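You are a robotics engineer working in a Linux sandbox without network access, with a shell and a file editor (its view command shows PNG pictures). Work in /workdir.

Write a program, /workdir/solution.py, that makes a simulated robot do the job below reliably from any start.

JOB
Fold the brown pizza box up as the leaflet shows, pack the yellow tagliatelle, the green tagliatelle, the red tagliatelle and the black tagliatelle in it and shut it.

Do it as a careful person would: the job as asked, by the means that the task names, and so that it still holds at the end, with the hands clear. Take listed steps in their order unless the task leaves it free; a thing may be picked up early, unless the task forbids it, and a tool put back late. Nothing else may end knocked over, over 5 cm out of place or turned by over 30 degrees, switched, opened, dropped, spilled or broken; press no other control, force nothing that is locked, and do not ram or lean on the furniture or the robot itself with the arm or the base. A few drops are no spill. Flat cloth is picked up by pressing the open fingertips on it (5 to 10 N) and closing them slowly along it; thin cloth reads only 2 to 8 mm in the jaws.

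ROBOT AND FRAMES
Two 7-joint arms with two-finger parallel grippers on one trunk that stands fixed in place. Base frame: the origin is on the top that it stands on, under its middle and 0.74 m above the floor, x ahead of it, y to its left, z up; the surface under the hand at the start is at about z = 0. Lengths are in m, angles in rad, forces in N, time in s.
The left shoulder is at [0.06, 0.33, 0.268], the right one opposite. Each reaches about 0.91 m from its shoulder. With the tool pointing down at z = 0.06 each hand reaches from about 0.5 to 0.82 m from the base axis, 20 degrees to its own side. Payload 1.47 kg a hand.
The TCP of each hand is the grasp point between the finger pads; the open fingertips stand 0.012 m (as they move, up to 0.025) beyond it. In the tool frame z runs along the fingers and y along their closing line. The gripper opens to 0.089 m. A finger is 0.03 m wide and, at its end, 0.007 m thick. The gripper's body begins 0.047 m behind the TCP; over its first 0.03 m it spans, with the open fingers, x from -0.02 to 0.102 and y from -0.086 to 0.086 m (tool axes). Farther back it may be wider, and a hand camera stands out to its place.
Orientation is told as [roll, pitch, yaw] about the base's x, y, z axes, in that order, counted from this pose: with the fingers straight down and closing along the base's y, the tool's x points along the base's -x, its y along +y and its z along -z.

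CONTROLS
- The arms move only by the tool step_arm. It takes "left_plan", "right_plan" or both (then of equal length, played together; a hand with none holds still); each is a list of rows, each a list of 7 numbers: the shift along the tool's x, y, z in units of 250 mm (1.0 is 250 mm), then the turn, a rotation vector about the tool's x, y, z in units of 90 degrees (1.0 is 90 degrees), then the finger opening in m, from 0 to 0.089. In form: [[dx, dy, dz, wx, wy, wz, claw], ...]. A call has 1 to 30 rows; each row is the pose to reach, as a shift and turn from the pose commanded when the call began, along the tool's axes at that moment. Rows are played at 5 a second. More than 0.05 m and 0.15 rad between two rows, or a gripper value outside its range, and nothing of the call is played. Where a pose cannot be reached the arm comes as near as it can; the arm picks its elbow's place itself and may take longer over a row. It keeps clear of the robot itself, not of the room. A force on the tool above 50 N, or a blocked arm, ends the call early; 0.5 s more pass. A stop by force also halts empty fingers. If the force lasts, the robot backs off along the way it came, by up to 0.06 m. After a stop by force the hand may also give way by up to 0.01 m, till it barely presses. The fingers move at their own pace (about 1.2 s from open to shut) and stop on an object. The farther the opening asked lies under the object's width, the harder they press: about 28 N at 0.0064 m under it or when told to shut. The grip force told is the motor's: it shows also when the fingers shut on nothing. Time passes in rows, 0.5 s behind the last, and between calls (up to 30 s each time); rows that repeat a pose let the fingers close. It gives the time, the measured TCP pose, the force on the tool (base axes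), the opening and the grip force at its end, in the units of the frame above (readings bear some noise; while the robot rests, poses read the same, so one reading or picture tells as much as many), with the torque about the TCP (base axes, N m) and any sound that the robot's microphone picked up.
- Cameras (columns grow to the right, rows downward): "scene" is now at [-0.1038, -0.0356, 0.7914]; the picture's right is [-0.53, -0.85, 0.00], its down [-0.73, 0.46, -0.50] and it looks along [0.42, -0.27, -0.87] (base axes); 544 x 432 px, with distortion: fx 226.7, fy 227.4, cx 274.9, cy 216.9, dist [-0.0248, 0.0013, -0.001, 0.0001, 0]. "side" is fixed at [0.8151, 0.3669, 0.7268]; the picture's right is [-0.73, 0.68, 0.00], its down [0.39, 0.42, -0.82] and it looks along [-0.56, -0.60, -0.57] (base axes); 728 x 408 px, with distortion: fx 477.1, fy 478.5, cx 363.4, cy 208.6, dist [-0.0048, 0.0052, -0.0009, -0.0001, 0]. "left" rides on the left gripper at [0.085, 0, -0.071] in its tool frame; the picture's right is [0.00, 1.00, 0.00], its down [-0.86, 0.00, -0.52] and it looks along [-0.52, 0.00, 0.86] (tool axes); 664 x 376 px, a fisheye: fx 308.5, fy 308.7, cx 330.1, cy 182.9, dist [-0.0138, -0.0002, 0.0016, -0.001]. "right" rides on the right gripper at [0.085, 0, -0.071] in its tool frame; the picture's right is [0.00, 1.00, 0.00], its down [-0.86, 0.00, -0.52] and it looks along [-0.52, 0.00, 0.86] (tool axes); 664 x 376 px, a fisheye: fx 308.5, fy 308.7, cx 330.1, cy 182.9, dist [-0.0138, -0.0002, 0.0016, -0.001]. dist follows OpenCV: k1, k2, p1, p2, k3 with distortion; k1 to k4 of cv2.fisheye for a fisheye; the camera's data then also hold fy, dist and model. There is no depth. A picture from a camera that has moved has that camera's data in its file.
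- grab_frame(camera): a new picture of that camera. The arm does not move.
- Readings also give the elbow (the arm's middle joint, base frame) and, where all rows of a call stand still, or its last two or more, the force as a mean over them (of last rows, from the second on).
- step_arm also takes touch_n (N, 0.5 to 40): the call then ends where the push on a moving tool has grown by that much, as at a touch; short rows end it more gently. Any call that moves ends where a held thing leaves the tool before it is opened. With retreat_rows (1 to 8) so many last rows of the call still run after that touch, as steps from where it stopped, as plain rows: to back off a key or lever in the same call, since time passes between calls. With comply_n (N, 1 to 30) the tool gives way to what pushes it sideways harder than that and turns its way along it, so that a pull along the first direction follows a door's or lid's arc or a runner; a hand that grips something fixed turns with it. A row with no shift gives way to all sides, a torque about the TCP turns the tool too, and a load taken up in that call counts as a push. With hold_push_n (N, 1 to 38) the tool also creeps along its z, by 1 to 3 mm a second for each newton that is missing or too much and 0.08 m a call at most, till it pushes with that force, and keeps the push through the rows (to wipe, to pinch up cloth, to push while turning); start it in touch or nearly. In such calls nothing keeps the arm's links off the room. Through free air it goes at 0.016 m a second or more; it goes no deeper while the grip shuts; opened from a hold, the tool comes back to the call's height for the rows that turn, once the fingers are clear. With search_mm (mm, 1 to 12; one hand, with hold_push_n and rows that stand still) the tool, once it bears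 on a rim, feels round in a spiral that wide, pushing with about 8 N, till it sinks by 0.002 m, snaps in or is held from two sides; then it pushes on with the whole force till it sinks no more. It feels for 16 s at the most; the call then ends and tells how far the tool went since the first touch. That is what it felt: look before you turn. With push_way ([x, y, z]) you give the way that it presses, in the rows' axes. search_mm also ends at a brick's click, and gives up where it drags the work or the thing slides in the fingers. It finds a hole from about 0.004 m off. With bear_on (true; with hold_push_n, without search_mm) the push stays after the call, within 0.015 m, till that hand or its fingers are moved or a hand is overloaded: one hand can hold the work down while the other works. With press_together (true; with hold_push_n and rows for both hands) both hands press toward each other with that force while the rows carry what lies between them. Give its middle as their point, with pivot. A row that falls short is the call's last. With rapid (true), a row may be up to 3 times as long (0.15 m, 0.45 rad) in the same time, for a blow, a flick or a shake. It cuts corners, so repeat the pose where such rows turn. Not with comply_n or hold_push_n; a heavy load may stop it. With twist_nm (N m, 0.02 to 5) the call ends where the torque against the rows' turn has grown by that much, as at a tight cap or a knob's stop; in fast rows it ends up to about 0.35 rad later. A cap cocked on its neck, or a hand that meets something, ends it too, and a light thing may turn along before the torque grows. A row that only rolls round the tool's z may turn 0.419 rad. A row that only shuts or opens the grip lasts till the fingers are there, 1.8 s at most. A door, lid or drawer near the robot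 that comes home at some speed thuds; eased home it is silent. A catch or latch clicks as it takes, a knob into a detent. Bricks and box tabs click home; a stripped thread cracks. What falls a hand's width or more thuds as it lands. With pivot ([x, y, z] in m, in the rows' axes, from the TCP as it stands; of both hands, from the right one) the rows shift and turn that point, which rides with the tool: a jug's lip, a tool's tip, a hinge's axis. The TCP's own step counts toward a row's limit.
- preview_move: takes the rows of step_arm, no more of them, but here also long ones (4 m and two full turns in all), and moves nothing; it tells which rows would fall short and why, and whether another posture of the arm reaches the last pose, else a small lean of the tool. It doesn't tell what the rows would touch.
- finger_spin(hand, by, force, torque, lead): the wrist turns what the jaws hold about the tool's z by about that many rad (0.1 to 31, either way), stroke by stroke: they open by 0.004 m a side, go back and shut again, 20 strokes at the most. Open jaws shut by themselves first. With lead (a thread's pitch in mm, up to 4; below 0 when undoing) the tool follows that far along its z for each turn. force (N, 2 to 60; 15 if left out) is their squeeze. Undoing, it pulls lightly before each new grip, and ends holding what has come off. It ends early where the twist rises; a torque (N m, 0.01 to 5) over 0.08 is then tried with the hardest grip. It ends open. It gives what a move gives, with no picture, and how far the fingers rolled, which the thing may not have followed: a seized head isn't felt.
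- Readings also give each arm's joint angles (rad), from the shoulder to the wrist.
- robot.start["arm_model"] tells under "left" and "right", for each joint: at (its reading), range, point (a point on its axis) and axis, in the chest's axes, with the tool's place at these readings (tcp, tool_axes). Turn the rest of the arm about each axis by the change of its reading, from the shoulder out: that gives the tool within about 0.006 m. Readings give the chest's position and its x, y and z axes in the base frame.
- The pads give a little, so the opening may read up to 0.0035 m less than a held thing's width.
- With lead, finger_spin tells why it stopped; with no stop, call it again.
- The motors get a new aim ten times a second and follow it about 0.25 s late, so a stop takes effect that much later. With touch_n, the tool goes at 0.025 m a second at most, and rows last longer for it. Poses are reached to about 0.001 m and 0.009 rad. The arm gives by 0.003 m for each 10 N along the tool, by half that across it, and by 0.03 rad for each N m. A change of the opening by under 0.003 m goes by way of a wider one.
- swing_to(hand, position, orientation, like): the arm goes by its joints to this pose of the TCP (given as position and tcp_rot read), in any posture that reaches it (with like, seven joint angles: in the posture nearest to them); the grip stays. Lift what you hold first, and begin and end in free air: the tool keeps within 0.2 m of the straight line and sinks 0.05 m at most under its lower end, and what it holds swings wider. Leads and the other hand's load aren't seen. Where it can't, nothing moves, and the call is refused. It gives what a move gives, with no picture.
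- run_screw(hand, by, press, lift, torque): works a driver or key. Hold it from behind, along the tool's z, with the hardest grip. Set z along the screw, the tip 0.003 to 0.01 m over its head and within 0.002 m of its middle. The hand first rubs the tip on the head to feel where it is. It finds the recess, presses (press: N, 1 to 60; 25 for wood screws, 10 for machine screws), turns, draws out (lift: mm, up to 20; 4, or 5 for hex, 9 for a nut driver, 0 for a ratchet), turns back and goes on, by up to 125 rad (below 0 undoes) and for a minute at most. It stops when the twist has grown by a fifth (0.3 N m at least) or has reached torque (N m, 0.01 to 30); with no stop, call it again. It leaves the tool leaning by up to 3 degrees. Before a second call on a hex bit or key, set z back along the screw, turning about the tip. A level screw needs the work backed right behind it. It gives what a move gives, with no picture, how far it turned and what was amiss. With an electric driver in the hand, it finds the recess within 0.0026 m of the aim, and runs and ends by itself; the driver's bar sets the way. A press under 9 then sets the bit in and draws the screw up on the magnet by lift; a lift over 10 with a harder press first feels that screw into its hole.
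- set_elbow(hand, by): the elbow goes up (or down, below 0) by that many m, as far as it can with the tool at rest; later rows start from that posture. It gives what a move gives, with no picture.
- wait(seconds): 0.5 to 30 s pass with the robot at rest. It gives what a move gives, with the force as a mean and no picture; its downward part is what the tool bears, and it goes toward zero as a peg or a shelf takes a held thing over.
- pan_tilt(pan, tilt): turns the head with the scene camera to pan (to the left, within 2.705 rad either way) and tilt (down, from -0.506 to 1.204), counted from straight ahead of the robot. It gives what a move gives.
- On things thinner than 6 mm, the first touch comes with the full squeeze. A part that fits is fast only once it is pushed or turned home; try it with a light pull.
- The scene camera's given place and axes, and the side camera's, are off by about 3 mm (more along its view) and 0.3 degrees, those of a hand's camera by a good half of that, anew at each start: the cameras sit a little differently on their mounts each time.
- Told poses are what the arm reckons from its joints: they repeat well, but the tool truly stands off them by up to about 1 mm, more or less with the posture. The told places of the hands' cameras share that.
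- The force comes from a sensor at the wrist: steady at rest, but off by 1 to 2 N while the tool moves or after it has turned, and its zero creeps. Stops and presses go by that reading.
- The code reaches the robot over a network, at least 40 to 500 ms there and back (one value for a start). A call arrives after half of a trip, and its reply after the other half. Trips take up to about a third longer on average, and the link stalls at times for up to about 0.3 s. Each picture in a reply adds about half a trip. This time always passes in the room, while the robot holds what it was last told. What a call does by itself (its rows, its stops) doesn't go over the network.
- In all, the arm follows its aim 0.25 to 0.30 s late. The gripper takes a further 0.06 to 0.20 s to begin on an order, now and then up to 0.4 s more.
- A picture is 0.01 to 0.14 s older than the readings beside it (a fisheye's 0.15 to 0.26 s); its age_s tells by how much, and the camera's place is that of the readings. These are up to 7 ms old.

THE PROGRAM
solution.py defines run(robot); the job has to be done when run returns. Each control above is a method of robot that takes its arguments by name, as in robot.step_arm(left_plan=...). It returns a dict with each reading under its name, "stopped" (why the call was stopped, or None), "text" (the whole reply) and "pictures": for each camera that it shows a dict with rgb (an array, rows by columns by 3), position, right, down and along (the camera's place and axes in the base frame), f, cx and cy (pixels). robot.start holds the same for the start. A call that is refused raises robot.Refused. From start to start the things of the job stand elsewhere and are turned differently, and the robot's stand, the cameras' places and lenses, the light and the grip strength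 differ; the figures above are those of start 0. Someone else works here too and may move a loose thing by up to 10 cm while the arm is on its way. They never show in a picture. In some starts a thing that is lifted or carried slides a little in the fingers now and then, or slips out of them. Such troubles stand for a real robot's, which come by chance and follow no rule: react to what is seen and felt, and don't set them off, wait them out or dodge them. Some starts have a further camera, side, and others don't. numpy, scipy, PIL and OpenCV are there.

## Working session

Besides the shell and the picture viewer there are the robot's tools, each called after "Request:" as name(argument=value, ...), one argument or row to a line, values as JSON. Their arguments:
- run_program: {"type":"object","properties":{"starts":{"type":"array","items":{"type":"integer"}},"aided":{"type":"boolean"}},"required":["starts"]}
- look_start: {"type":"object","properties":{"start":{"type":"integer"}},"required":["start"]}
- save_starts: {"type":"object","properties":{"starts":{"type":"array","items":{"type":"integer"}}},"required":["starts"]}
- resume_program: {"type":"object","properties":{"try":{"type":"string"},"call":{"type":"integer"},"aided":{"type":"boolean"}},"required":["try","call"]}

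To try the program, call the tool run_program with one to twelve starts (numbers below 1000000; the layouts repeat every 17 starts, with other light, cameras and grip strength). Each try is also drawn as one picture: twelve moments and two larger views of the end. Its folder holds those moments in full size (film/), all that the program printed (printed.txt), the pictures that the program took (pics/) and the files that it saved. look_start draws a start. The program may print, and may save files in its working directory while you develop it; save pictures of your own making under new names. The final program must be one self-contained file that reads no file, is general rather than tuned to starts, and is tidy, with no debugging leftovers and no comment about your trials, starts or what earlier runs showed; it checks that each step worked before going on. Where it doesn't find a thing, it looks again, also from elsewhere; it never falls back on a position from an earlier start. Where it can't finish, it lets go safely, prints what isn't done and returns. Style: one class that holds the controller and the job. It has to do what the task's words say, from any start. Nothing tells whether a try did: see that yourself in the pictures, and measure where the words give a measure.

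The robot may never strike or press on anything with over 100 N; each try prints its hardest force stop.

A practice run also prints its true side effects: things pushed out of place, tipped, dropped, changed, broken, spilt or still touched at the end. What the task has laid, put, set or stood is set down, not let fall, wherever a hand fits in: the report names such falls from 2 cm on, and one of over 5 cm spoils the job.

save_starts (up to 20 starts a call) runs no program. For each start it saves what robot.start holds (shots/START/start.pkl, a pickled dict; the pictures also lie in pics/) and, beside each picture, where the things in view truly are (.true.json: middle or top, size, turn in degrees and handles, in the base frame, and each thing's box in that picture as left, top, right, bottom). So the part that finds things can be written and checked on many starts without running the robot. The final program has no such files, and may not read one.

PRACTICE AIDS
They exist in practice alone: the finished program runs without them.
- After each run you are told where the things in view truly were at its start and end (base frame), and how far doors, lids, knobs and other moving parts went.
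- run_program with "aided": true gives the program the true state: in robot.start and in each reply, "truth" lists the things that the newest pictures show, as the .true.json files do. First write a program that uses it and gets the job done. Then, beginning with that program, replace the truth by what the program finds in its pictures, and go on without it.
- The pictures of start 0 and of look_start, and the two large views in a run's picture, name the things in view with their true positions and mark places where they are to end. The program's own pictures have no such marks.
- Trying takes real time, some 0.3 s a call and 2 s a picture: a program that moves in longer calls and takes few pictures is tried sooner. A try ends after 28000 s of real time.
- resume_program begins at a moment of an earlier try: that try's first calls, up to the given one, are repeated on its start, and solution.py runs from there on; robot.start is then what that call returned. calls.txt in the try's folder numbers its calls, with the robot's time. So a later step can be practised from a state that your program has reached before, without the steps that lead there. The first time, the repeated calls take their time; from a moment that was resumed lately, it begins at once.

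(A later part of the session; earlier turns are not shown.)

```bash
cd /workdir && cat src/b_kin.py src/c_core.py
```

```text
def read_arm(start, hand):
    """An arm's joint axes at its first posture, and balls that cover its links."""
    model, chest = start["arm_model"][hand], np.array(start["chest position"])
    point, axis = np.array(model["point"]) + chest, unit(model["axis"])
    shoulder, upper, elbow, wrist = point[0], point[2], point[3], point[4]
    forearm = wrist + axis[4] * dot(elbow - wrist, axis[4])
    flange = point[6] + axis[6] * dot(wrist - point[6], axis[6])
    balls = [(0, shoulder + s * 0.045 * axis[1], 0.055) for s in (1, -1)]
    balls += [(2, shoulder + (upper - shoulder) * s, 0.064) for s in (0.3, 0.5, 0.7, 0.9)]
    balls += [(3, elbow + s * 0.04 * axis[3], 0.056) for s in (1, -1)]
    balls += [(3, forearm + (wrist - forearm) * s, 0.055) for s in (0.1, 0.28, 0.46, 0.64, 0.82)]
    balls += [(4, wrist + s * 0.035 * axis[5], 0.046) for s in (1, -1)] + [(5, flange, 0.048)]
    u, _, v = np.linalg.svd(np.array(model["tool_axes"]).T)
    link, centre, radius = (np.array(column) for column in zip(*balls))
    limits = np.array(model["range"])
    limits[3, 1] = min(limits[3, 1], ELBOW_LIMIT)
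    return {"at": np.array(model["at"]), "range": limits, "point": point, "axis": axis,
            "tcp": np.array(model["tcp"]) + chest, "rot": u @ v, "link": link, "centre": centre,
            "radius": np.r_[radius, HAND_RADII], "berth": np.r_[radius + 0.035 * (link < 3), HAND_RADII]}


def forward(arm, q):
    """The TCP, the tool's axes, the links' balls and the Jacobian at joint angles q."""
    rot, shift, balls, axes, points = np.eye(3), np.zeros(3), [], [], []
    for j in range(7):
        step = turn(arm["axis"][j], q[..., j] - arm["at"][j])
        shift = shift + apply(rot, arm["point"][j] - step @ arm["point"][j])
        rot = rot @ step
        axes.append(rot @ arm["axis"][j])
        points.append(rot @ arm["point"][j] + shift)
        balls.append(arm["centre"][arm["link"] == j] @ inverse(rot) + shift[..., None, :])
    tcp, axes = rot @ arm["tcp"] + shift, np.stack(axes, -2)
    lever = np.cross(axes, tcp[..., None, :] - np.stack(points, -2))
    return tcp, rot @ arm["rot"], np.concatenate(balls, -2), inverse(np.concatenate([lever, axes], -1))


def backward(arm, p, rot, last):
    """The four postures that reach a pose with the last joint at a given angle (nan where there is none)."""
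    a, shoulder, elbow, wrist = arm["axis"], arm["point"][0], arm["point"][3], arm["point"][4]
    r7 = rot @ arm["rot"].T
    r6 = r7 @ turn(a[6], arm["at"][6] - last)
    reach = p + r7 @ (arm["point"][6] - arm["tcp"]) + r6 @ (wrist - arm["point"][6]) - shoulder
    fore, upper = wrist - elbow, elbow - shoulder
    d4 = turns_meeting(a[3], fore, upper, (dot(reach, reach) - fore @ fore - upper @ upper) / 2)[0]
    r4 = turn(a[3], d4)
    aimed = turn(unit(unit(reach) + unit(upper + r4 @ fore)), np.pi)
    r3 = turn(unit(reach), turns_meeting(unit(reach), aimed @ r4 @ a[4], r6 @ a[5], 0.0)) @ aimed
    d2 = turns_meeting(a[1], a[2], a[0], (r3 @ a[2]) @ a[0])
    r2 = turn(a[1], d2)
    d1 = angle_about(a[0], r2 @ a[2], r3 @ a[2])
    d3 = angle_about(a[2], a[1], inverse(turn(a[0], d1) @ r2) @ r3 @ a[1])
    rest = inverse(r3 @ r4) @ r6
    d5, d6 = angle_about(a[4], a[5], rest @ a[5]), -angle_about(a[5], a[4], inverse(rest) @ a[4])
    q = np.stack(np.broadcast_arrays(d1, d2, d3, d4, d5, d6, last - arm["at"][6]), -1) + arm["at"]
    middle = arm["range"].mean(1)
    return (wrap(q - middle) + middle).reshape(4, *q.shape[2:])


def follow(arm, q, p, rot):
    """The posture in which the arm arrives at a nearby pose, moving its joints as little as it can."""
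    for _ in range(3):
        tcp, now, _, jacobian = forward(arm, q)
        error = np.concatenate([p - tcp, Rotation.from_matrix(rot @ inverse(now)).as_rotvec()], -1)
        square = jacobian @ inverse(jacobian) + 1e-5 * np.eye(6)
        q = q + np.clip(apply(inverse(jacobian), np.linalg.solve(square, error[..., None])[..., 0]), -0.6, 0.6)
    return q


def gaps_between(a, a_radii, b, b_radii):
    """The least gap between each set of balls in a (n, balls, 3) and each in b (m, balls, 3)."""
    flat_a, flat_b = a.reshape(-1, 3).astype("f4"), b.reshape(-1, 3).astype("f4")
    square = dot(flat_a, flat_a)[:, None] + dot(flat_b, flat_b) - 2 * flat_a @ flat_b.T
    gap = np.sqrt(np.maximum(square, 0)).reshape(len(a), -1, len(b), b.shape[1]) - b_radii.astype("f4")
    return (gap.min(3) - a_radii[:, None]).min(1)


def swing_time(path):
    return sum(1 + np.abs(b - a).max() for a, b in zip(path, path[1:]))


class PizzaBoxJob:
    """Drives both arms: looks, plans their postures, folds the box, packs it and shuts it."""

    def __init__(self, robot):
        self.robot = robot
        self.now = robot.start
        self.arms = {hand: read_arm(robot.start, hand) for hand in HANDS}
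        self.aim = {hand: self.pose(hand) for hand in HANDS}
        self.vias = {}
        self.shunned = [np.full(7, np.inf)]
        self.heard = ""
        self.place, self.leaflet, self.clutter, self.odds, self.room = HOME, None, None, None, None
        self.table = np.array([0, 0, 0, 1, self.arms["left"]["point"][0, 1] + 0.12])
        self.folds = dict.fromkeys(PANELS, 0.0)
        self.nests = {}
        self.tints = {}
        self.mounts, self.mount_doubt = np.zeros_like(MOUNT_DOUBT), np.diag(MOUNT_DOUBT ** 2)
        self.bent, self.touched = set(), set()
        self.done = []

    # ---- readings and plain moves ----

    def pose(self, hand):
        rot = Rotation.from_euler("xyz", self.now[hand + "_tcp_rot"]).as_matrix() @ TOOL_DOWN
        return np.array(self.now[hand + "_position"]), rot, float(np.clip(self.now[hand + "_opening"], 0, WIDE))

    def tip(self, hand):
        p, rot, gap = self.pose(hand)
        return p + rot[:, 2] * fingertip(gap)

    def joints(self, hand):
        return np.array(self.now[hand + "_joint angles"])

    def force(self, hand):
        return np.array(self.now[hand + "_contact_force"])

    def try_move(self, hand, poses, step=0.04, turn_step=0.14, **options):
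        """Plays a path of poses with one hand; tells whether it ran to its end."""
        path = between([self.aim[hand], *poses], step, turn_step)
        while path:
            p0, r0, _ = self.aim[hand]
            part = path[:30]
            rows = [[*(r0.T @ (p - p0) / 0.25).tolist(),
                     *(Rotation.from_matrix(r0.T @ rot).as_rotvec() / (np.pi / 2)).tolist(), float(gap)]
                    for p, rot, gap in part]
            self.now = self.robot.step_arm(**{hand + "_plan": rows}, **options)
            self.heard += self.now["text"]
            stopped = self.now["stopped"] or ""
            if not stopped and "out of reach" not in self.now["text"]:
                self.aim[hand] = (*self.pose(hand)[:2], part[-1][2]) if "hold_push_n" in options else part[-1]
                path = path[30:]
                continue
            self.log("STOP", hand, stopped[:11] + stopped[28:90], [line[-40:] for line in self.now["text"].split("\n") if "reach" in line], when="as was asked" not in stopped)
            row = re.search(r"row (\d+)", stopped)
            row = min(int(row[1]), len(part)) if row else len(part)
            self.aim[hand] = (*self.pose(hand)[:2], part[row - 1][2])
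            if "measured one" in stopped:
                self.aim[OTHER[hand]] = (*self.pose(OTHER[hand])[:2], self.aim[OTHER[hand]][2])
            if "left the tool" not in stopped:
                return False
            path = between([self.aim[hand], *path[row - 1:]], step * 1.01, turn_step * 1.01)
        return True

    def move(self, hand, poses, **options):
        if not self.try_move(hand, poses, **options):
            raise Hitch(f"the {hand} arm was stopped")

    def shift(self, hand, by, **options):
        self.move(hand, [(self.aim[hand][0] + by, *self.aim[hand][1:])], **options)

    def grip(self, hand, gap):
        self.try_move(hand, [(*self.aim[hand][:2], gap)])

    def wait(self, seconds):
        self.now = self.robot.wait(seconds=seconds)

    def swing(self, hand, q, halvings=2):
        """Takes an arm to a posture by its joints; where the robot refuses that, in shorter stretches or by rows."""
        p, rot = forward(self.arms[hand], q)[:2]
        angles = Rotation.from_matrix(rot @ TOOL_DOWN).as_euler("xyz")
        try:
            self.now = self.robot.swing_to(hand=hand, position=p.tolist(), orientation=angles.tolist(), like=q.tolist())
        except self.robot.Refused as refusal:
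            self.trace("REFUSED", hand, halvings, self.joints(hand), q, self.joints(OTHER[hand]), refusal)
            if halvings:
                return all(self.swing(hand, via, halvings - 1) for via in ((self.joints(hand) + q) / 2, q))
            self.log("BY ROWS", hand)
            poses = zip(*forward(self.arms[hand], np.linspace(self.joints(hand), q, 5)[1:])[:2])
            return (self.try_move(hand, [(*pose, self.aim[hand][2]) for pose in poses], step=0.025)
                    and np.abs(self.joints(hand) - q).max() < 0.4)
        self.aim[hand] = (*(self.pose(hand)[:2] if self.now["stopped"] else (p, rot)), self.aim[hand][2])
        self.log("SWING", hand, self.now["stopped"], self.joints(hand) - q, self.force(hand), when=self.now["stopped"] or np.abs(self.joints(hand) - q).max() > 0.15)
        return not self.now["stopped"]

    def retreat(self):
        """Lets go of the card and takes both hands up out of the box."""
        for hand in HANDS:
            if self.now[hand + "_grasp_force"] > 2 and self.now[hand + "_opening"] > 0.002:
                self.grip(hand, min(self.now[hand + "_opening"] + 0.015, WIDE))
            rise = 0.11 - self.tip(hand)[2]
            if rise > 0.01:
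                self.try_move(hand, [raised(self.aim[hand], 0.01), raised(self.aim[hand], rise)], step=0.02)

    # ---- keeping clear ----

    def fixed_parts(self):
        """The camera mast and the arms' columns, as capsules."""
        return TRUNK + [(arm["point"][0] * [1, 1, 0], arm["point"][0], 0.07) for arm in self.arms.values()]

    def fixed_distance(self, points):
        return np.min([capsule_distance(points, a, b) - radius for a, b, radius in self.fixed_parts()], 0)

    def wall_distance(self, points):
        """The distance to the wall at the table's left end."""
        return self.table[4] + 0.02 - seen_from(self.table, points)[..., 1]

    def table_margin(self, points):
        """How far inside the table's edges some points lie."""
        return (self.table[3:] - np.abs(seen_from(self.table, points)[..., :2])).min(-1)

    def map_room(self):
        """Charts the distance to what the arms must not touch; till the leaflet is found, that is all that is low."""
        points = MAP[::2, ::2, None] + np.arange(42)[:, None] * 2 * CELL * Z
        things = points[..., 2] - HEADROOM if self.leaflet is None else leaflet_distance(self.leaflet, points)
        self.room, self.vias = np.min([self.fixed_distance(points), self.wall_distance(points), things], 0), {}

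    def room_gap(self, points, radii):
        """The gap from each set of balls to the leaflet, the wall, the camera mast and the arms' columns."""
        return (sample(self.room, points, 2 * CELL) - radii).min(-1)

    def balls(self, hand, q, gap):
        p, rot, links, _ = forward(self.arms[hand], q)
        return np.concatenate([links, hand_balls(p, rot, gap)], -2)

    def arm_gap(self, hand, balls):
        """The gap from an arm to the room and to its own upper parts."""
        radii = self.arms[hand]["radius"]
        gap = self.room_gap(balls[..., 4:, :], radii[4:])
        gap = np.minimum(gap, (self.wall_distance(balls[..., 2:4, :]) - radii[2:4]).min(-1))
        inner = np.linalg.norm(balls[..., :5, None, :] - balls[..., None, 13:, :], axis=-1)
        return np.minimum(gap, (inner - radii[:5, None] - radii[13:]).min((-1, -2)) - 0.012)

    def joint_room(self, hand, q):
        low, high = self.arms[hand]["range"].T
        shunned = np.abs(q[..., None, :] - self.shunned).max(-1).min(-1) < 0.25
        return np.minimum(q - low, high - q).min(-1) * ~shunned

    def postures(self, hand, strokes, keep=40, handicap=0.0):
        """The best ways for an arm to play any one of several paths, each with the balls that it sweeps."""
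        arm = self.arms[hand]
        keys = np.unique(np.linspace(0, len(strokes[0]) - 1, 8).round().astype(int))
        p, rot, gap = (np.array([[stroke[k][i] for k in keys] for stroke in strokes]) for i in range(3))
        handicap = np.broadcast_to(handicap, len(strokes))
        able = np.flatnonzero(self.room_gap(hand_balls(p, rot, gap), HAND_RADII).min(1) > 0)
        q = backward(arm, p[able, 0, None], rot[able, 0, None], np.linspace(-2.85, 2.85, 20))
        which = np.broadcast_to(able[:, None], q.shape[:-1]).ravel()
        q = q.reshape(-1, 7)
        good = (self.joint_room(hand, q) > 0.1) & (np.abs(q[:, 1]) < 1.25) & (np.abs(q[:, 2]) < 1.9)
        which, q = which[good], q[good]
        if not len(which):
            return []
        oddness = (0.15 * np.abs(q - self.joints(hand)).max(1) + 1.2 * (np.cos(q[:, 4]) < 0) + 0.15 * q[:, 2] ** 2
                   + handicap[which])
        order = fairly_ranked(oddness + 0.3 * np.abs(np.sin(q[:, 4])), which)[:max(500, 4 * keep)]
        which, oddness, path = which[order], oddness[order], [q[order]]
        for k in range(1, len(keys)):
            path.append(follow(arm, path[-1], p[which, k], rot[which, k]))
        path = np.stack(path, 1)
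        tcp, axes, links, _ = forward(arm, path)
        balls = np.concatenate([links, hand_balls(tcp, axes, gap[which])], -2)
        clear, room = self.arm_gap(hand, balls).min(1), self.joint_room(hand, path).min(1)
        good = (clear > 0) & (room > 0.08) & (np.linalg.norm(tcp - p[which], axis=-1).max(1) < 0.002)
        straight_wrist = np.maximum(0, 0.3 - np.abs(path[:, :, 5]).min(1)) + 0.3 * (np.ptp(np.sign(path[:, :, 5]), axis=1) > 0)
        cost = (oddness + crowding(clear) + 4 * np.maximum(0, 0.25 - room) + 2.5 * straight_wrist
                + 0.15 * np.abs(np.diff(path, axis=1)).max(2).sum(1) + 0.3 * np.abs(np.sin(path[:, :, 4])).mean(1))
        order = np.flatnonzero(good)[fairly_ranked(cost[good], which[good])][:keep]
        return [Way(cost[k], which[k], path[k, 0], balls[k].reshape(-1, 3)) for k in order]

    def pair_gaps(self, hand, balls, other_balls):
        """The gaps between each set of balls that one arm sweeps and each that the other one sweeps."""
        a, b = np.array(balls), np.array(other_balls)
        return gaps_between(a, np.resize(self.arms[hand]["berth"], a.shape[1]),
                            b, np.resize(self.arms[OTHER[hand]]["berth"], b.shape[1]))

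    def posture_gap(self, hand, q, other):
        """The gap from an arm in each posture q to everything, while the other arm stands at other."""
        balls, radii = self.balls(hand, q, self.aim[hand][2]), self.arms[hand]["radius"]
        apart = self.pair_gaps(hand, balls.reshape(-1, len(radii), 3), [self.balls(OTHER[hand], other, self.aim[OTHER[hand]][2])])
        gap = np.minimum(self.arm_gap(hand, balls), box_gap(self.place, self.folds, balls, radii, 0.03) - 0.005)
        return np.minimum(gap, apart.reshape(gap.shape))

    def can_swing(self, hand, start, end, other):
        """Tells for pairs of postures whether the joints may go straight from one to the other."""
        start, end = np.broadcast_arrays(np.atleast_2d(start), np.atleast_2d(end))
        share = np.linspace(0, 1, 16)
        q = start[:, None] + (end - start)[:, None] * share[:, None]
        gap, tcp = self.posture_gap(hand, q, other), forward(self.arms[hand], q)[0]
        allowed = np.minimum(gap[:, :1] + 0.1 * share, gap[:, -1:] + 0.1 * (1 - share)) - 0.002
        stray = np.linalg.norm(tcp - tcp[:, :1] - (tcp[:, -1:] - tcp[:, :1]) * share[:, None], axis=-1).max(1)
        sink = np.minimum(tcp[:, 0, 2], tcp[:, -1, 2]) - tcp[..., 2].min(1)
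        return (stray < 0.18) & (sink < 0.04) & (gap >= np.minimum(allowed, 0.015)).all(1)

    def via_postures(self, hand):
        """Postures in free air that a swing may pass through, the most natural ones first."""
        if hand not in self.vias:
            shoulder, rng = self.arms[hand]["point"][0], np.random.default_rng(1)
            inward, strokes = -np.sign(shoulder[1]), []
            for _ in range(110):
                reach, bearing = rng.uniform(0.22, 0.45), inward * rng.uniform(-0.7, 1.3)
                point = shoulder * [1, 1, 0] + [reach * np.cos(bearing), reach * np.sin(bearing), rng.uniform(0.14, 0.38)]
                strokes.append([(point, turn(Z, rng.uniform(-np.pi, np.pi)) @ TOOL_DOWN, WIDE)])
            q = np.array([way.posture for way in self.postures(hand, strokes, keep=10000)])
            q = q[self.arm_gap(hand, self.balls(hand, q, WIDE)) > 0.025]
            oddness = np.abs(q[:, 2]) + np.abs(q[:, 4])
            chosen, apart = [], np.full(len(q), 10.0)
            for _ in range(120):
                chosen.append(np.argmax(apart / (1 + oddness)))
                apart = np.minimum(apart, np.linalg.norm(q - q[chosen[-1]], axis=1))
            self.vias[hand] = q[chosen]
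        return self.vias[hand]

    def escapes(self, hand, q):
        """Postures into which an arm comes from q by taking its tool up and away from its own column."""
        arm = self.arms[hand]
        p, rot = forward(arm, q)[:2]
        radial = (p - arm["point"][0]) * [1, 1, 0]
        up, out, swivel = np.array(list(itertools.product((0.08, 0.2), (0, 0.12), (-0.9, -0.4, 0, 0.4, 0.9)))).T
        q = np.tile(q, (len(up), 1))
        for share in (0.5, 1):
            spin = turn(Z, share * swivel)
            q = follow(arm, q, p - radial + apply(spin, radial + share * out[:, None] * unit(radial)) + share * up[:, None] * Z,
                       spin @ rot)
        return q

    def route(self, hand, start, end, other, rounds):
        """The postures to swing through from start to end, or None: grows a tree from either end."""
        if np.abs(end - start).max() < 0.01:
            return []
        if self.posture_gap(hand, end, other) < -0.001:
            return None
        if self.can_swing(hand, start, end, other)[0]:
            return [end]
        rng, trees, tried = np.random.default_rng(2), [[[start]], [[end]]], set()
        for attempt in range(rounds + 1):
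            for tree in trees:
                tips = np.array([branch[-1] for branch in tree])
                if attempt == 0:
                    q = self.escapes(hand, tips[0])
                else:
                    roots = rng.integers(len(tips), size=80 * (attempt > 1))
                    q = np.vstack([self.via_postures(hand)[attempt % 2::2], tips[roots] + rng.normal(0, 0.35, (len(roots), 7))])
                q = q[(self.joint_room(hand, q) > 0.1) & (self.posture_gap(hand, q, other) > 0.015)]
                apart = np.abs(q[:, None] - tips).max(2)
                q, apart = q[apart.min(1) > 0], apart[apart.min(1) > 0]
                if len(q):
                    good = self.can_swing(hand, tips[apart.argmin(1)], q, other)
                    tree += [tree[k] + [node] for k, node in zip(apart.argmin(1)[good], q[good])]
            tips = [np.array([branch[-1] for branch in tree]) for tree in trees]
            effort = [np.array([swing_time(branch) for branch in tree]) for tree in trees]
            apart = np.abs(tips[0][:, None] - tips[1]).max(2)
            total = effort[0][:, None] + effort[1] + 2 * apart + (apart > 0)
            pairs = [pair for pair in zip(*np.unravel_index(np.argsort(total, None), total.shape)) if pair not in tried][:100]
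            tried.update(pairs)
            if pairs:
                a, b = np.transpose(pairs)
                for k in np.flatnonzero(self.can_swing(hand, tips[0][a], tips[1][b], other))[:1]:
                    return self.shortened(hand, trees[0][a[k]] + trees[1][b[k]][::-1], other)
        return None

    def shortened(self, hand, path, other):
        out, at = [], 0
        while at < len(path) - 1:
            good = self.can_swing(hand, path[at], path[at + 1:], other)
            good[0] = True
            at += 1 + np.flatnonzero(good)[-1]
            out.append(path[at])
        return out

    def waiting_postures(self, hand, swept):
        """Postures, handiest first, in which an arm is clear of the balls that the other one sweeps."""
        q = np.vstack([self.joints(hand), self.via_postures(hand)])
        balls, radii = self.balls(hand, q, self.aim[hand][2]), self.arms[hand]["radius"]
        gap = self.pair_gaps(hand, balls, [swept])[:, 0]
        gap[1:] = np.minimum(gap[1:], box_gap(self.place, self.folds, balls[1:], radii))
        cost = np.abs(q - q[0]).max(1) - 12 * np.minimum(gap, 0.15)
        cost[1:] += 2 + np.abs(q[1:, 2]) + np.abs(q[1:, 4])
        return q[gap > 0.02][np.argsort(cost[gap > 0.02])]

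    def schedule(self, goals):
        """An order of swings that takes the arms to their goal postures, or None."""
        start = {hand: self.joints(hand) for hand in HANDS}
        direct = [[(hand, goals[hand]), (OTHER[hand], goals[OTHER[hand]])] for hand in HANDS]
        aside = {}
        for hand in HANDS:
            sweep = np.linspace(start[OTHER[hand]], goals[OTHER[hand]], 6)
            aside[hand] = self.waiting_postures(hand, self.balls(OTHER[hand], sweep, WIDE).reshape(-1, 3))[:3]
        one_aside = [[(hand, aside[hand][k]), *order] for k in range(3) for hand, order in zip(HANDS[::-1], direct)
                     if k < len(aside[hand])]
        both_aside = [[first[0], second[0], *order] for first, second in itertools.permutations(one_aside[:2])
                      for order in direct]
        for orders, rounds in ((direct, 1), (one_aside[:2], 1), (one_aside[2:], 1), (direct, 4), (one_aside[:2], 4),
                               (both_aside, 4)):
            found = [swings for swings in (self.swings_for(order, start, rounds) for order in orders) if swings is not None]
            if found:
                return min(found, key=lambda swings: sum(
                    swing_time([start[hand]] + [q for h, q in swings if h == hand]) for hand in HANDS))
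        return None

    def swings_for(self, order, start, rounds):
        at, swings = dict(start), []
        for hand, q in order:
            route = self.route(hand, at[hand], q, at[OTHER[hand]], rounds)
            if route is None:
                return None
            swings += [(hand, via) for via in route]
            at[hand] = q
        return swings

    def arrange(self, goals, gaps):
        """Swings the arms to their goal postures and sets their openings; tells whether that worked."""
        for hand, gap in gaps.items():
            if gap < self.aim[hand][2] - 0.003:
                self.grip(hand, gap)
        swings = self.schedule(goals)
        self.log("NO ROUTE", when=swings is None)
        if swings is None:
            return False
        for hand, q in swings:
            if not self.swing(hand, q):
                self.shunned += [q, goals[hand]]
                return False
        for hand, gap in gaps.items():
            if gap > self.aim[hand][2] + 0.003:
                self.grip(hand, gap)
        return True

    def solo_plans(self, strokes, hands=HANDS, handicap=0.0):
        """Plans, best first, to play one of the strokes with one hand while the other one keeps out of the way."""
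        plans = []
        for hand in hands:
            for way in self.postures(hand, strokes, 6, handicap):
                for rest in self.waiting_postures(OTHER[hand], way.balls)[:1]:
                    shift = np.abs(rest - self.joints(OTHER[hand])).max()
                    plans.append(Plan(way.cost + 0.15 * shift + 0.2 * (shift > 0), hand, way.stroke,
                                      {hand: way.posture, OTHER[hand]: rest}))
        return self.varied(plans)

    def duo_plans(self, place, task):
        """Plans, best first, for both hands to do a task on the box at a place."""
        def there(paths):
            return [[placed(place, pose) for pose in path] for path in paths]

        sweep = self.sweep_cost(place, task)
        if sweep == np.inf:
            return []
        handicap = np.broadcast_to(task.handicap, (len(task.strokes), len(task.holds)))
        strokes, holds, plans = there(task.strokes), there(task.holds), []
        for hand in HANDS:
            ways = self.postures(hand, strokes, 24, handicap.min(1))
            props = self.postures(OTHER[hand], holds, 120) if ways else []
            if not props:
                continue
            sequels = sum(min((way.cost for way in self.postures(player, there(paths), 1)), default=np.inf)
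                          for player, paths in zip((hand, OTHER[hand]), task.sequels))
            gaps = self.pair_gaps(hand, [way.balls for way in ways], [way.balls for way in props])
            cost = (handicap - handicap.min(1, keepdims=True))[np.ix_([w.stroke for w in ways], [w.stroke for w in props])]
            cost += np.add.outer([way.cost for way in ways], [way.cost for way in props]) + sweep + 0.6 * sequels
            cost = np.where(gaps > 0, cost + crowding(gaps), np.inf)
            pairs = {*enumerate(cost.argmin(1)), *zip(cost.argmin(0), itertools.count())}
            plans += [Plan(cost[i, j], hand, ways[i].stroke, {hand: ways[i].posture, OTHER[hand]: props[j].posture},
                           props[j].stroke) for i, j in pairs if cost[i, j] < np.inf]
        return self.varied(plans)

    def varied(self, plans, count=5):
        """The best few plans that differ in the arms' postures."""
        chosen = []
        for plan in sorted(plans, key=lambda plan: plan.cost):
            if len(chosen) < count and all(max(np.abs(plan.goals[hand] - other.goals[hand]).max() for hand in HANDS) > 0.7
                                           for other in chosen):
                chosen.append(plan)
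        return chosen

    def routable(self, plans, limit=np.inf):
        """The plans from the first one on that costs less than the limit and whose postures the arms can get to."""
        for k, plan in enumerate(plans[:3]):
            if plan.cost < limit and self.schedule(plan.goals) is not None:
                return plans[k:]
        return []
```

```bash
cd /workdir && cat src/d_place.py src/g_run.py
```

```text
    # ---- finding room for the box ----

    def sweep_cost(self, places, task):
        """The cost of the card's passing near the room, and of the fingers' passing near loose things."""
        places = np.asarray(places)
        rot, shift = inverse(turn(Z, places[..., 2])), places[..., None, :] * [1, 1, 0]
        gap = self.room_gap(task.sweep @ rot + shift, 0.0)
        tips = np.array([stroke[1][0] for stroke in task.strokes[::3]])
        loose = sample(self.clutter, tips @ rot + shift).min(-1) - 0.015
        return np.where(gap > 0.002, 0.4 * crowding(gap) + 0.5 * crowding(np.maximum(loose, -0.01)), np.inf)

    def rough_costs(self, places, task):
        """A quick estimate of what a task costs at each of many places."""
        def reach(paths):
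            spine = np.array([[[p + rot[:, 2] * depth for depth in (0.01, -0.08, -0.27)]
                               for p, rot, _ in (path[k] for k in np.linspace(1, len(path) - 1, 4).astype(int))]
                              for path in paths])
            spine = spine[np.unique((spine[:, :, 2] / 0.05).round().reshape(len(spine), -1), axis=0, return_index=True)[1]]
            spine = spine[::len(spine) // 16 + 1]
            points = (spine.reshape(-1, 3) @ inverse(turn(Z, places[:, 2])) + places[:, None] * [1, 1, 0]).reshape(-1, *spine.shape)
            gap = self.room_gap(points, np.array([0.02, 0.055, 0.06])).min(2)
            costs = {}
            for hand, arm in self.arms.items():
                way = points[..., 2, :2] - arm["point"][0, :2]
                stretch = np.interp(np.linalg.norm(way, axis=-1), [0.13, 0.19, 0.27, 0.34, 0.6, 0.66, 0.72],
                                    [6, 1.4, 0.9, 0.2, 0.3, 1, 6])
                cost = stretch.max(2) + crowding(gap) + 3 * (gap < 0)
                costs[hand] = cost.min(1), points[np.arange(len(places)), cost.argmin(1), :, 2, 1].mean(1)
            return costs

        work, hold, *sequels = (reach(paths) for paths in (task.strokes, task.holds, *task.sequels))
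        totals = []
        for hand, leftward in zip(HANDS, (1, -1)):
            crossing = np.maximum(0, 0.08 - leftward * (work[hand][1] - hold[OTHER[hand]][1]))
            totals.append(work[hand][0] + hold[OTHER[hand]][0] + 6 * crossing
                          + sum(0.6 * sequel[player][0] for sequel, player in zip(sequels, (hand, OTHER[hand]))))
        return np.minimum(*totals) + self.sweep_cost(places, task)

    def chart(self, turns):
        """A grid of places for the box (yaw, x, y), and for each how much the card there is in something's way."""
        loose = np.min([self.clutter, leaflet_distance(self.leaflet, MAP), self.wall_distance(MAP)], 0)
        inside, fixed = self.table_margin(MAP), self.fixed_distance(MAP + 0.02 * Z)
        nuisance = (loose < 0.002) + 0.015 * (fixed < 0) + 0.003 * (inside < 0)
        offset = ((self.place[:2] - MAP[0, 0, :2]) / CELL).round().astype(int) % 2
        cells = np.s_[offset[0]::2, offset[1]::2]
        places, hits, gaps = [], [], []
        for yaw in self.place[2] + 2 * np.pi * np.arange(turns) / turns:
            whole, standing = np.zeros((2, 81, 81), np.uint8)
            for outline in outlines((0, 0, yaw), self.folds).values():
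                for shape in (whole, standing)[:1 + (outline[:, 2].max() > 0.015)]:
                    cv2.fillPoly(shape, [(16 * (outline[:, 1::-1] / CELL + 40)).round().astype(np.int32)], 1, shift=4)
            gap = cv2.erode(loose.astype("f4"), whole - cv2.erode(whole, None))
            gaps.append(np.minimum(gap, cv2.erode(fixed.astype("f4"), standing) if standing.any() else 1)[cells])
            hits.append((cv2.filter2D(nuisance, -1, whole.astype(float)) + 5 * (inside < 0.07))[cells])
            places.append(MAP[cells] + yaw * Z)
        gaps, start = np.array(gaps), np.linalg.norm(places[0][..., :2] - self.place[:2], axis=-1).argmin()
        blocked = gaps < min(0.001, gaps.flat[start] - 0.001)
        return np.array(places), np.maximum(hits, 0) + 1.5 * np.clip(1 - gaps / 0.02, 0, 2) ** 2 + 200 * blocked

    def slide_paths(self, places, hits):
        """The effort of sliding the box to each charted place, and a function that gives the path to one."""
        node = np.arange(hits.size).reshape(hits.shape)
        start = np.linalg.norm(places[0, ..., :2] - self.place[:2], axis=-1).argmin()
        toll = np.maximum(hits - hits.flat[start], 0)
        pairs = [(node[:, :-1], node[:, 1:], 0.02), (node[:, :, :-1], node[:, :, 1:], 0.02), (node, np.roll(node, 1, 0), 0.035)]
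        a, b, length = (np.concatenate([np.broadcast_to(pair[k], pair[0].shape).ravel() for pair in pairs]) for k in range(3))
        graph = sparse.csr_matrix((length * (1 + 3 * (toll.flat[a] + toll.flat[b])), (a, b)), (hits.size,) * 2)
        effort, before = sparse.csgraph.dijkstra(graph, False, start, True)

        def straightened(cells):
            line = np.linspace(cells[0], cells[-1], len(cells))
            tolls = [ndimage.map_coordinates(toll, path.T, order=1, mode="grid-wrap").sum() for path in (line, cells)]
            if len(cells) < 3 or tolls[0] < 1.2 * tolls[1] + 0.5:
                return [cells[-1]]
            return straightened(cells[:len(cells) // 2 + 1]) + straightened(cells[len(cells) // 2:])

        def path_to(goal):
            nodes = [goal]
            while nodes[-1] != start:
                nodes.append(before[nodes[-1]])
            cells = np.array(np.unravel_index(nodes[::-1], hits.shape), float).T
            cells[:, 0] = np.unwrap(cells[:, 0], period=len(hits))
            corners = np.array(straightened(cells))
            steps = [2 * CELL, 2 * CELL, 2 * np.pi / len(hits)]
            return np.vstack([self.place, places[0, 0, 0] + corners[:, [1, 2, 0]] * steps])

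        return effort, path_to

    def better_path(self, tasks, later, cost_here):
        """A path to a place where one of the tasks is easier than here, or None. Later tasks count a little."""
        places, hits = self.chart(36 if self.walls() else 1)
        effort, path_to = self.slide_paths(places, hits)
        places, extra = places.reshape(-1, 3), (1.2 if self.walls() else 4) * effort + 0.5 * hits.ravel()
        near = np.flatnonzero(extra < extra.min() + 3)
        near = np.r_[effort.argmin(), np.random.default_rng(len(self.heard)).permutation(near)[:4000]]
        rough = np.array([self.rough_costs(places[near], task) for task in tasks])
        rest = np.minimum(rough, 4)
        extra = extra[near] + 0.5 * (rest.sum(0) - rest.min(0)) / max(len(tasks) - 1, 1) ** 0.5
        extra += sum(0.3 * np.minimum(self.rough_costs(places[near], task), 4) / len(later) ** 0.5 for task in later)
        score, found = rough.min(0) + extra, []
        for attempt in range(30):
            k = score.argmin()
            if score[k] == np.inf or attempt >= 8 and len(found) >= 4:
                break
            plans = self.duo_plans(places[near[k]], tasks[rough[:, k].argmin()]) if k else []
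            self.trace("candidate", places[near[k]] * [1, 1, 57.3], rough[:, k], extra[k], plans[0].cost if plans else None)
            if plans:
                found.append((plans[0].cost + extra[k], near[k], plans))
            apart = places[near] - places[near[k]]
            apart = np.hypot(np.linalg.norm(apart[:, :2], axis=1), 0.2 * wrap(apart[:, 2]))
            score += 0.6 * np.exp(-(apart / 0.06) ** 2)
            score[k] = np.inf
        here, goal = self.place, None
        for cost, node, plans in sorted(found, key=lambda entry: entry[0])[:4]:
            self.place = places[node]
            if cost < cost_here + extra[0] - 0.7 and self.routable(plans, plans[0].cost + 0.5):
                goal = node
                break
        self.place = here
        return None if goal is None else path_to(goal)

    def make_room(self, names, later):
        """Moves the box till one of the named steps can be done well; gives that step, its task and its plans."""
        for attempt in range(8):
            tasks = [self.task(name, self.folds) for name in names]
            cost, choice = np.inf, None
            for k in np.argsort([self.rough_costs(self.place[None], task)[0] for task in tasks])[:2]:
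                plans = self.routable(self.duo_plans(self.place, tasks[k]), cost)
                if plans:
                    cost, choice = plans[0].cost, (names[k], tasks[k], plans)
            self.trace("here", choice and choice[0], round(cost, 2))
            if cost < EASY + 0.6 * len(tasks[0].sequels) + 0.4 * attempt + 0.8 * (not self.walls()):
                break
            folds = {**self.folds, **{key: angle for name in names for key, angle in RESTS[name].items()}}
            path = self.better_path(tasks, [self.task(name, folds) for name in later], cost)
            if path is None or not (self.slide if self.walls() else self.drag)(path):
                break
            self.look("moved")
            choice = None
        if choice is None:
            raise Hitch("there is no room to work on the box")
        return choice

    def walls(self):
        """Where the box can be taken hold of: points on its standing walls, each with the way outward."""
        grips = []
        for name, offsets in (("right side", (-0.05, 0, 0.05)), ("left side", (-0.05, 0, 0.05)), ("front wall", (0,)),
                              ("right lid wing", (0,)), ("left lid wing", (0,))):
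            if self.folds[name] > 70 and ("lid" not in name or self.folds["back wall"] < 5):
                _, crease, out, _ = PANELS[name]
                point = crease - 0.0033 * out * (name == "front wall")
                grips += [(point * [1, 1, 0] + offset * np.cross(Z, out), out) for offset in offsets]
        return grips

    def slide(self, path):
        """Takes the box by one of its standing walls and slides it as far along a path as one grip allows."""
        along = np.r_[0, np.cumsum(np.linalg.norm(np.diff(path, axis=0) * [1, 1, 0.2], axis=1))]
        depth, gap = (0.036, 0.03) if self.folds["back wall"] > 5 else (0.02, 0.044)
        grips = [(tip_pose(point + (depth + 0.015 * abs(np.sin(tilt))) * Z, upright(sign * out) @ turn(Y, tilt), 0.0), tilt)
                 for (point, out), sign, tilt in itertools.product(self.walls(), (1, -1), (0, -0.35, 0.35))]
        for share, limit in ((1, 2.2), (0.65, 2.5), (0.4, 3), (1, 5), (0.2, np.inf)):
            marks = np.linspace(0, share * along[-1], int(share * along[-1] / 0.015) + 2)
            places = np.transpose([np.interp(marks, along, column) for column in path.T])
            keys = places[np.linspace(0, len(places) - 1, 6).round().astype(int)]
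            strokes = [[raised(placed(keys[0], (*shut[:2], gap)), 0.075), *(placed(key, shut) for key in keys),
                        raised(placed(keys[-1], (*shut[:2], gap)), 0.075)] for shut, _ in grips]
            room = np.array([box_gap(HOME, self.folds, hand_balls(*shut[:2], gap)[4:], HAND_RADII[4:]) for shut, _ in grips])
            handicap = np.abs([tilt for _, tilt in grips]) - 100 * np.minimum(room + 0.005, 0)
            for plan in self.solo_plans(strokes, HANDS, handicap)[:3]:
                if plan.cost < limit and self.arrange(plan.goals, {plan.hand: gap}):
                    self.trace("slide", round(plan.cost, 2), plan.hand, share, places[-1] * [1, 1, 57.3], len(path) - 1)
                    if self.stayed("slide"):
                        self.pull(plan.hand, grips[plan.stroke][0], gap, places)
                    return True
        return False

    def pull(self, hand, shut, gap, places):
        self.move(hand, [placed(self.place, (*shut[:2], gap))], step=0.025)
        self.grip(hand, 0.0)
        if self.now[hand + "_opening"] < 0.0008:
            raise Hitch("the fingers missed the wall")
        error, fading = self.place - places[0], np.linspace(1, 0, len(places))[:, None]
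        self.move(hand, [placed(place, shut) for place in (places + error * fading)[1:]], step=0.02, turn_step=0.1)
        self.place = places[-1].copy()
        self.grip(hand, gap)
        self.shift(hand, 0.075 * Z)

    def drag(self, path):
        """Presses the fingertips on the flat blank and draws it along the first leg of a path."""
        way = (path[1] - path[0]) * [1, 1, 0]
        way *= min(1, 0.13 / np.linalg.norm(way))
        stride = way * DRAG_SLIP + 0.008 * unit(way)
        holds = self.hold_strokes([(0, 0), (0, 0.06), (0, 0.12), (0, 0.2)], -Y, self.folds, leans=(0,), sides=(-0.3, 0, 0.3))
        strokes = [[placed(self.place + share * stride, pose) for share, pose in ((0, over), (0, touch), (1, touch), (1, over))]
                   for over, touch in holds]
        for plan in self.solo_plans(strokes, HANDS, [3 * abs(touch[0][1] - 0.06) for _, touch in holds])[:4]:
            if self.arrange(plan.goals, {plan.hand: 0.0}):
                self.trace("drag", round(plan.cost, 2), plan.hand, (self.place + way) * [1, 1, 57.3])
                if self.stayed("drag"):
                    self.press(plan.hand, holds[plan.stroke], -20 * Z)
                    self.shift(plan.hand, stride, step=0.006, hold_push_n=22, push_way=(-self.aim[plan.hand][1][2]).tolist())
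                    self.place = self.place + way
                    self.shift(plan.hand, 0.012 * Z, step=0.006)
                    self.shift(plan.hand, 0.085 * Z)
                return True
        return False

    def stayed(self, tag):
        """Looks once more from where the hands hover; tells whether the box is still where it was planned for."""
        before = self.place.copy()
        self.look("before " + tag)
        return np.linalg.norm((self.place - before) * [1, 1, 0.3]) < 0.015

    # ---- the job ----

    def is_folded(self, name):
        return all(self.folds[key] > angle - SLACK[key.split()[-1]] for key, angle in RESTS[name].items())

    def fold(self, names, later):
        """Does the steps of one stage, the handiest first, and does again those that didn't take."""
        for _ in range(len(names) + 6):
            todo = [name for name in names if not self.is_folded(name)]
            if not todo:
                self.done += names
                return
            try:
                name, task, plans = self.make_room(todo, later)
                if self.do_step(name, task, plans):
                    self.look("after")
                    if not self.is_folded(name):
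                        self.inspect()
            except Hitch as hitch:
                self.log("HITCH", hitch)
                self.retreat()
                self.inspect()
        raise Hitch("could not fold the " + " and the ".join(todo))

    def pack(self, colour):
        """Sets a nest down in the box; one that fell or that lies badly is taken up again."""
        if colour not in self.nests:
            self.seek_nest(colour, self.views("scene"))
        for _ in range(8):
            try:
                self.put(colour, *self.pick(colour))
                set_down = True
            except Hitch as hitch:
                self.log("HITCH", hitch)
                self.retreat()
                set_down = False
            self.seek_nest(colour, self.look("packed"))
            if set_down and np.abs(seen_from(self.place, self.nests[colour])).max() < 0.055:
                self.done.append(colour)
                return
        raise Hitch(f"could not pack the {colour} tagliatelle")

    def run(self):
        try:
            self.survey()
            for names, later in zip(STAGES[:-1], STAGES[1:]):
                self.fold(names, later)
            self.make_room(STAGES[-1], ())
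            for colour in NEST_SPOTS:
                self.pack(colour)
            self.fold(STAGES[-1], ())
            print("The box is folded, packed and shut.")
        except Hitch as hitch:
            self.retreat()
            print(f"Not finished: {hitch}.")
```

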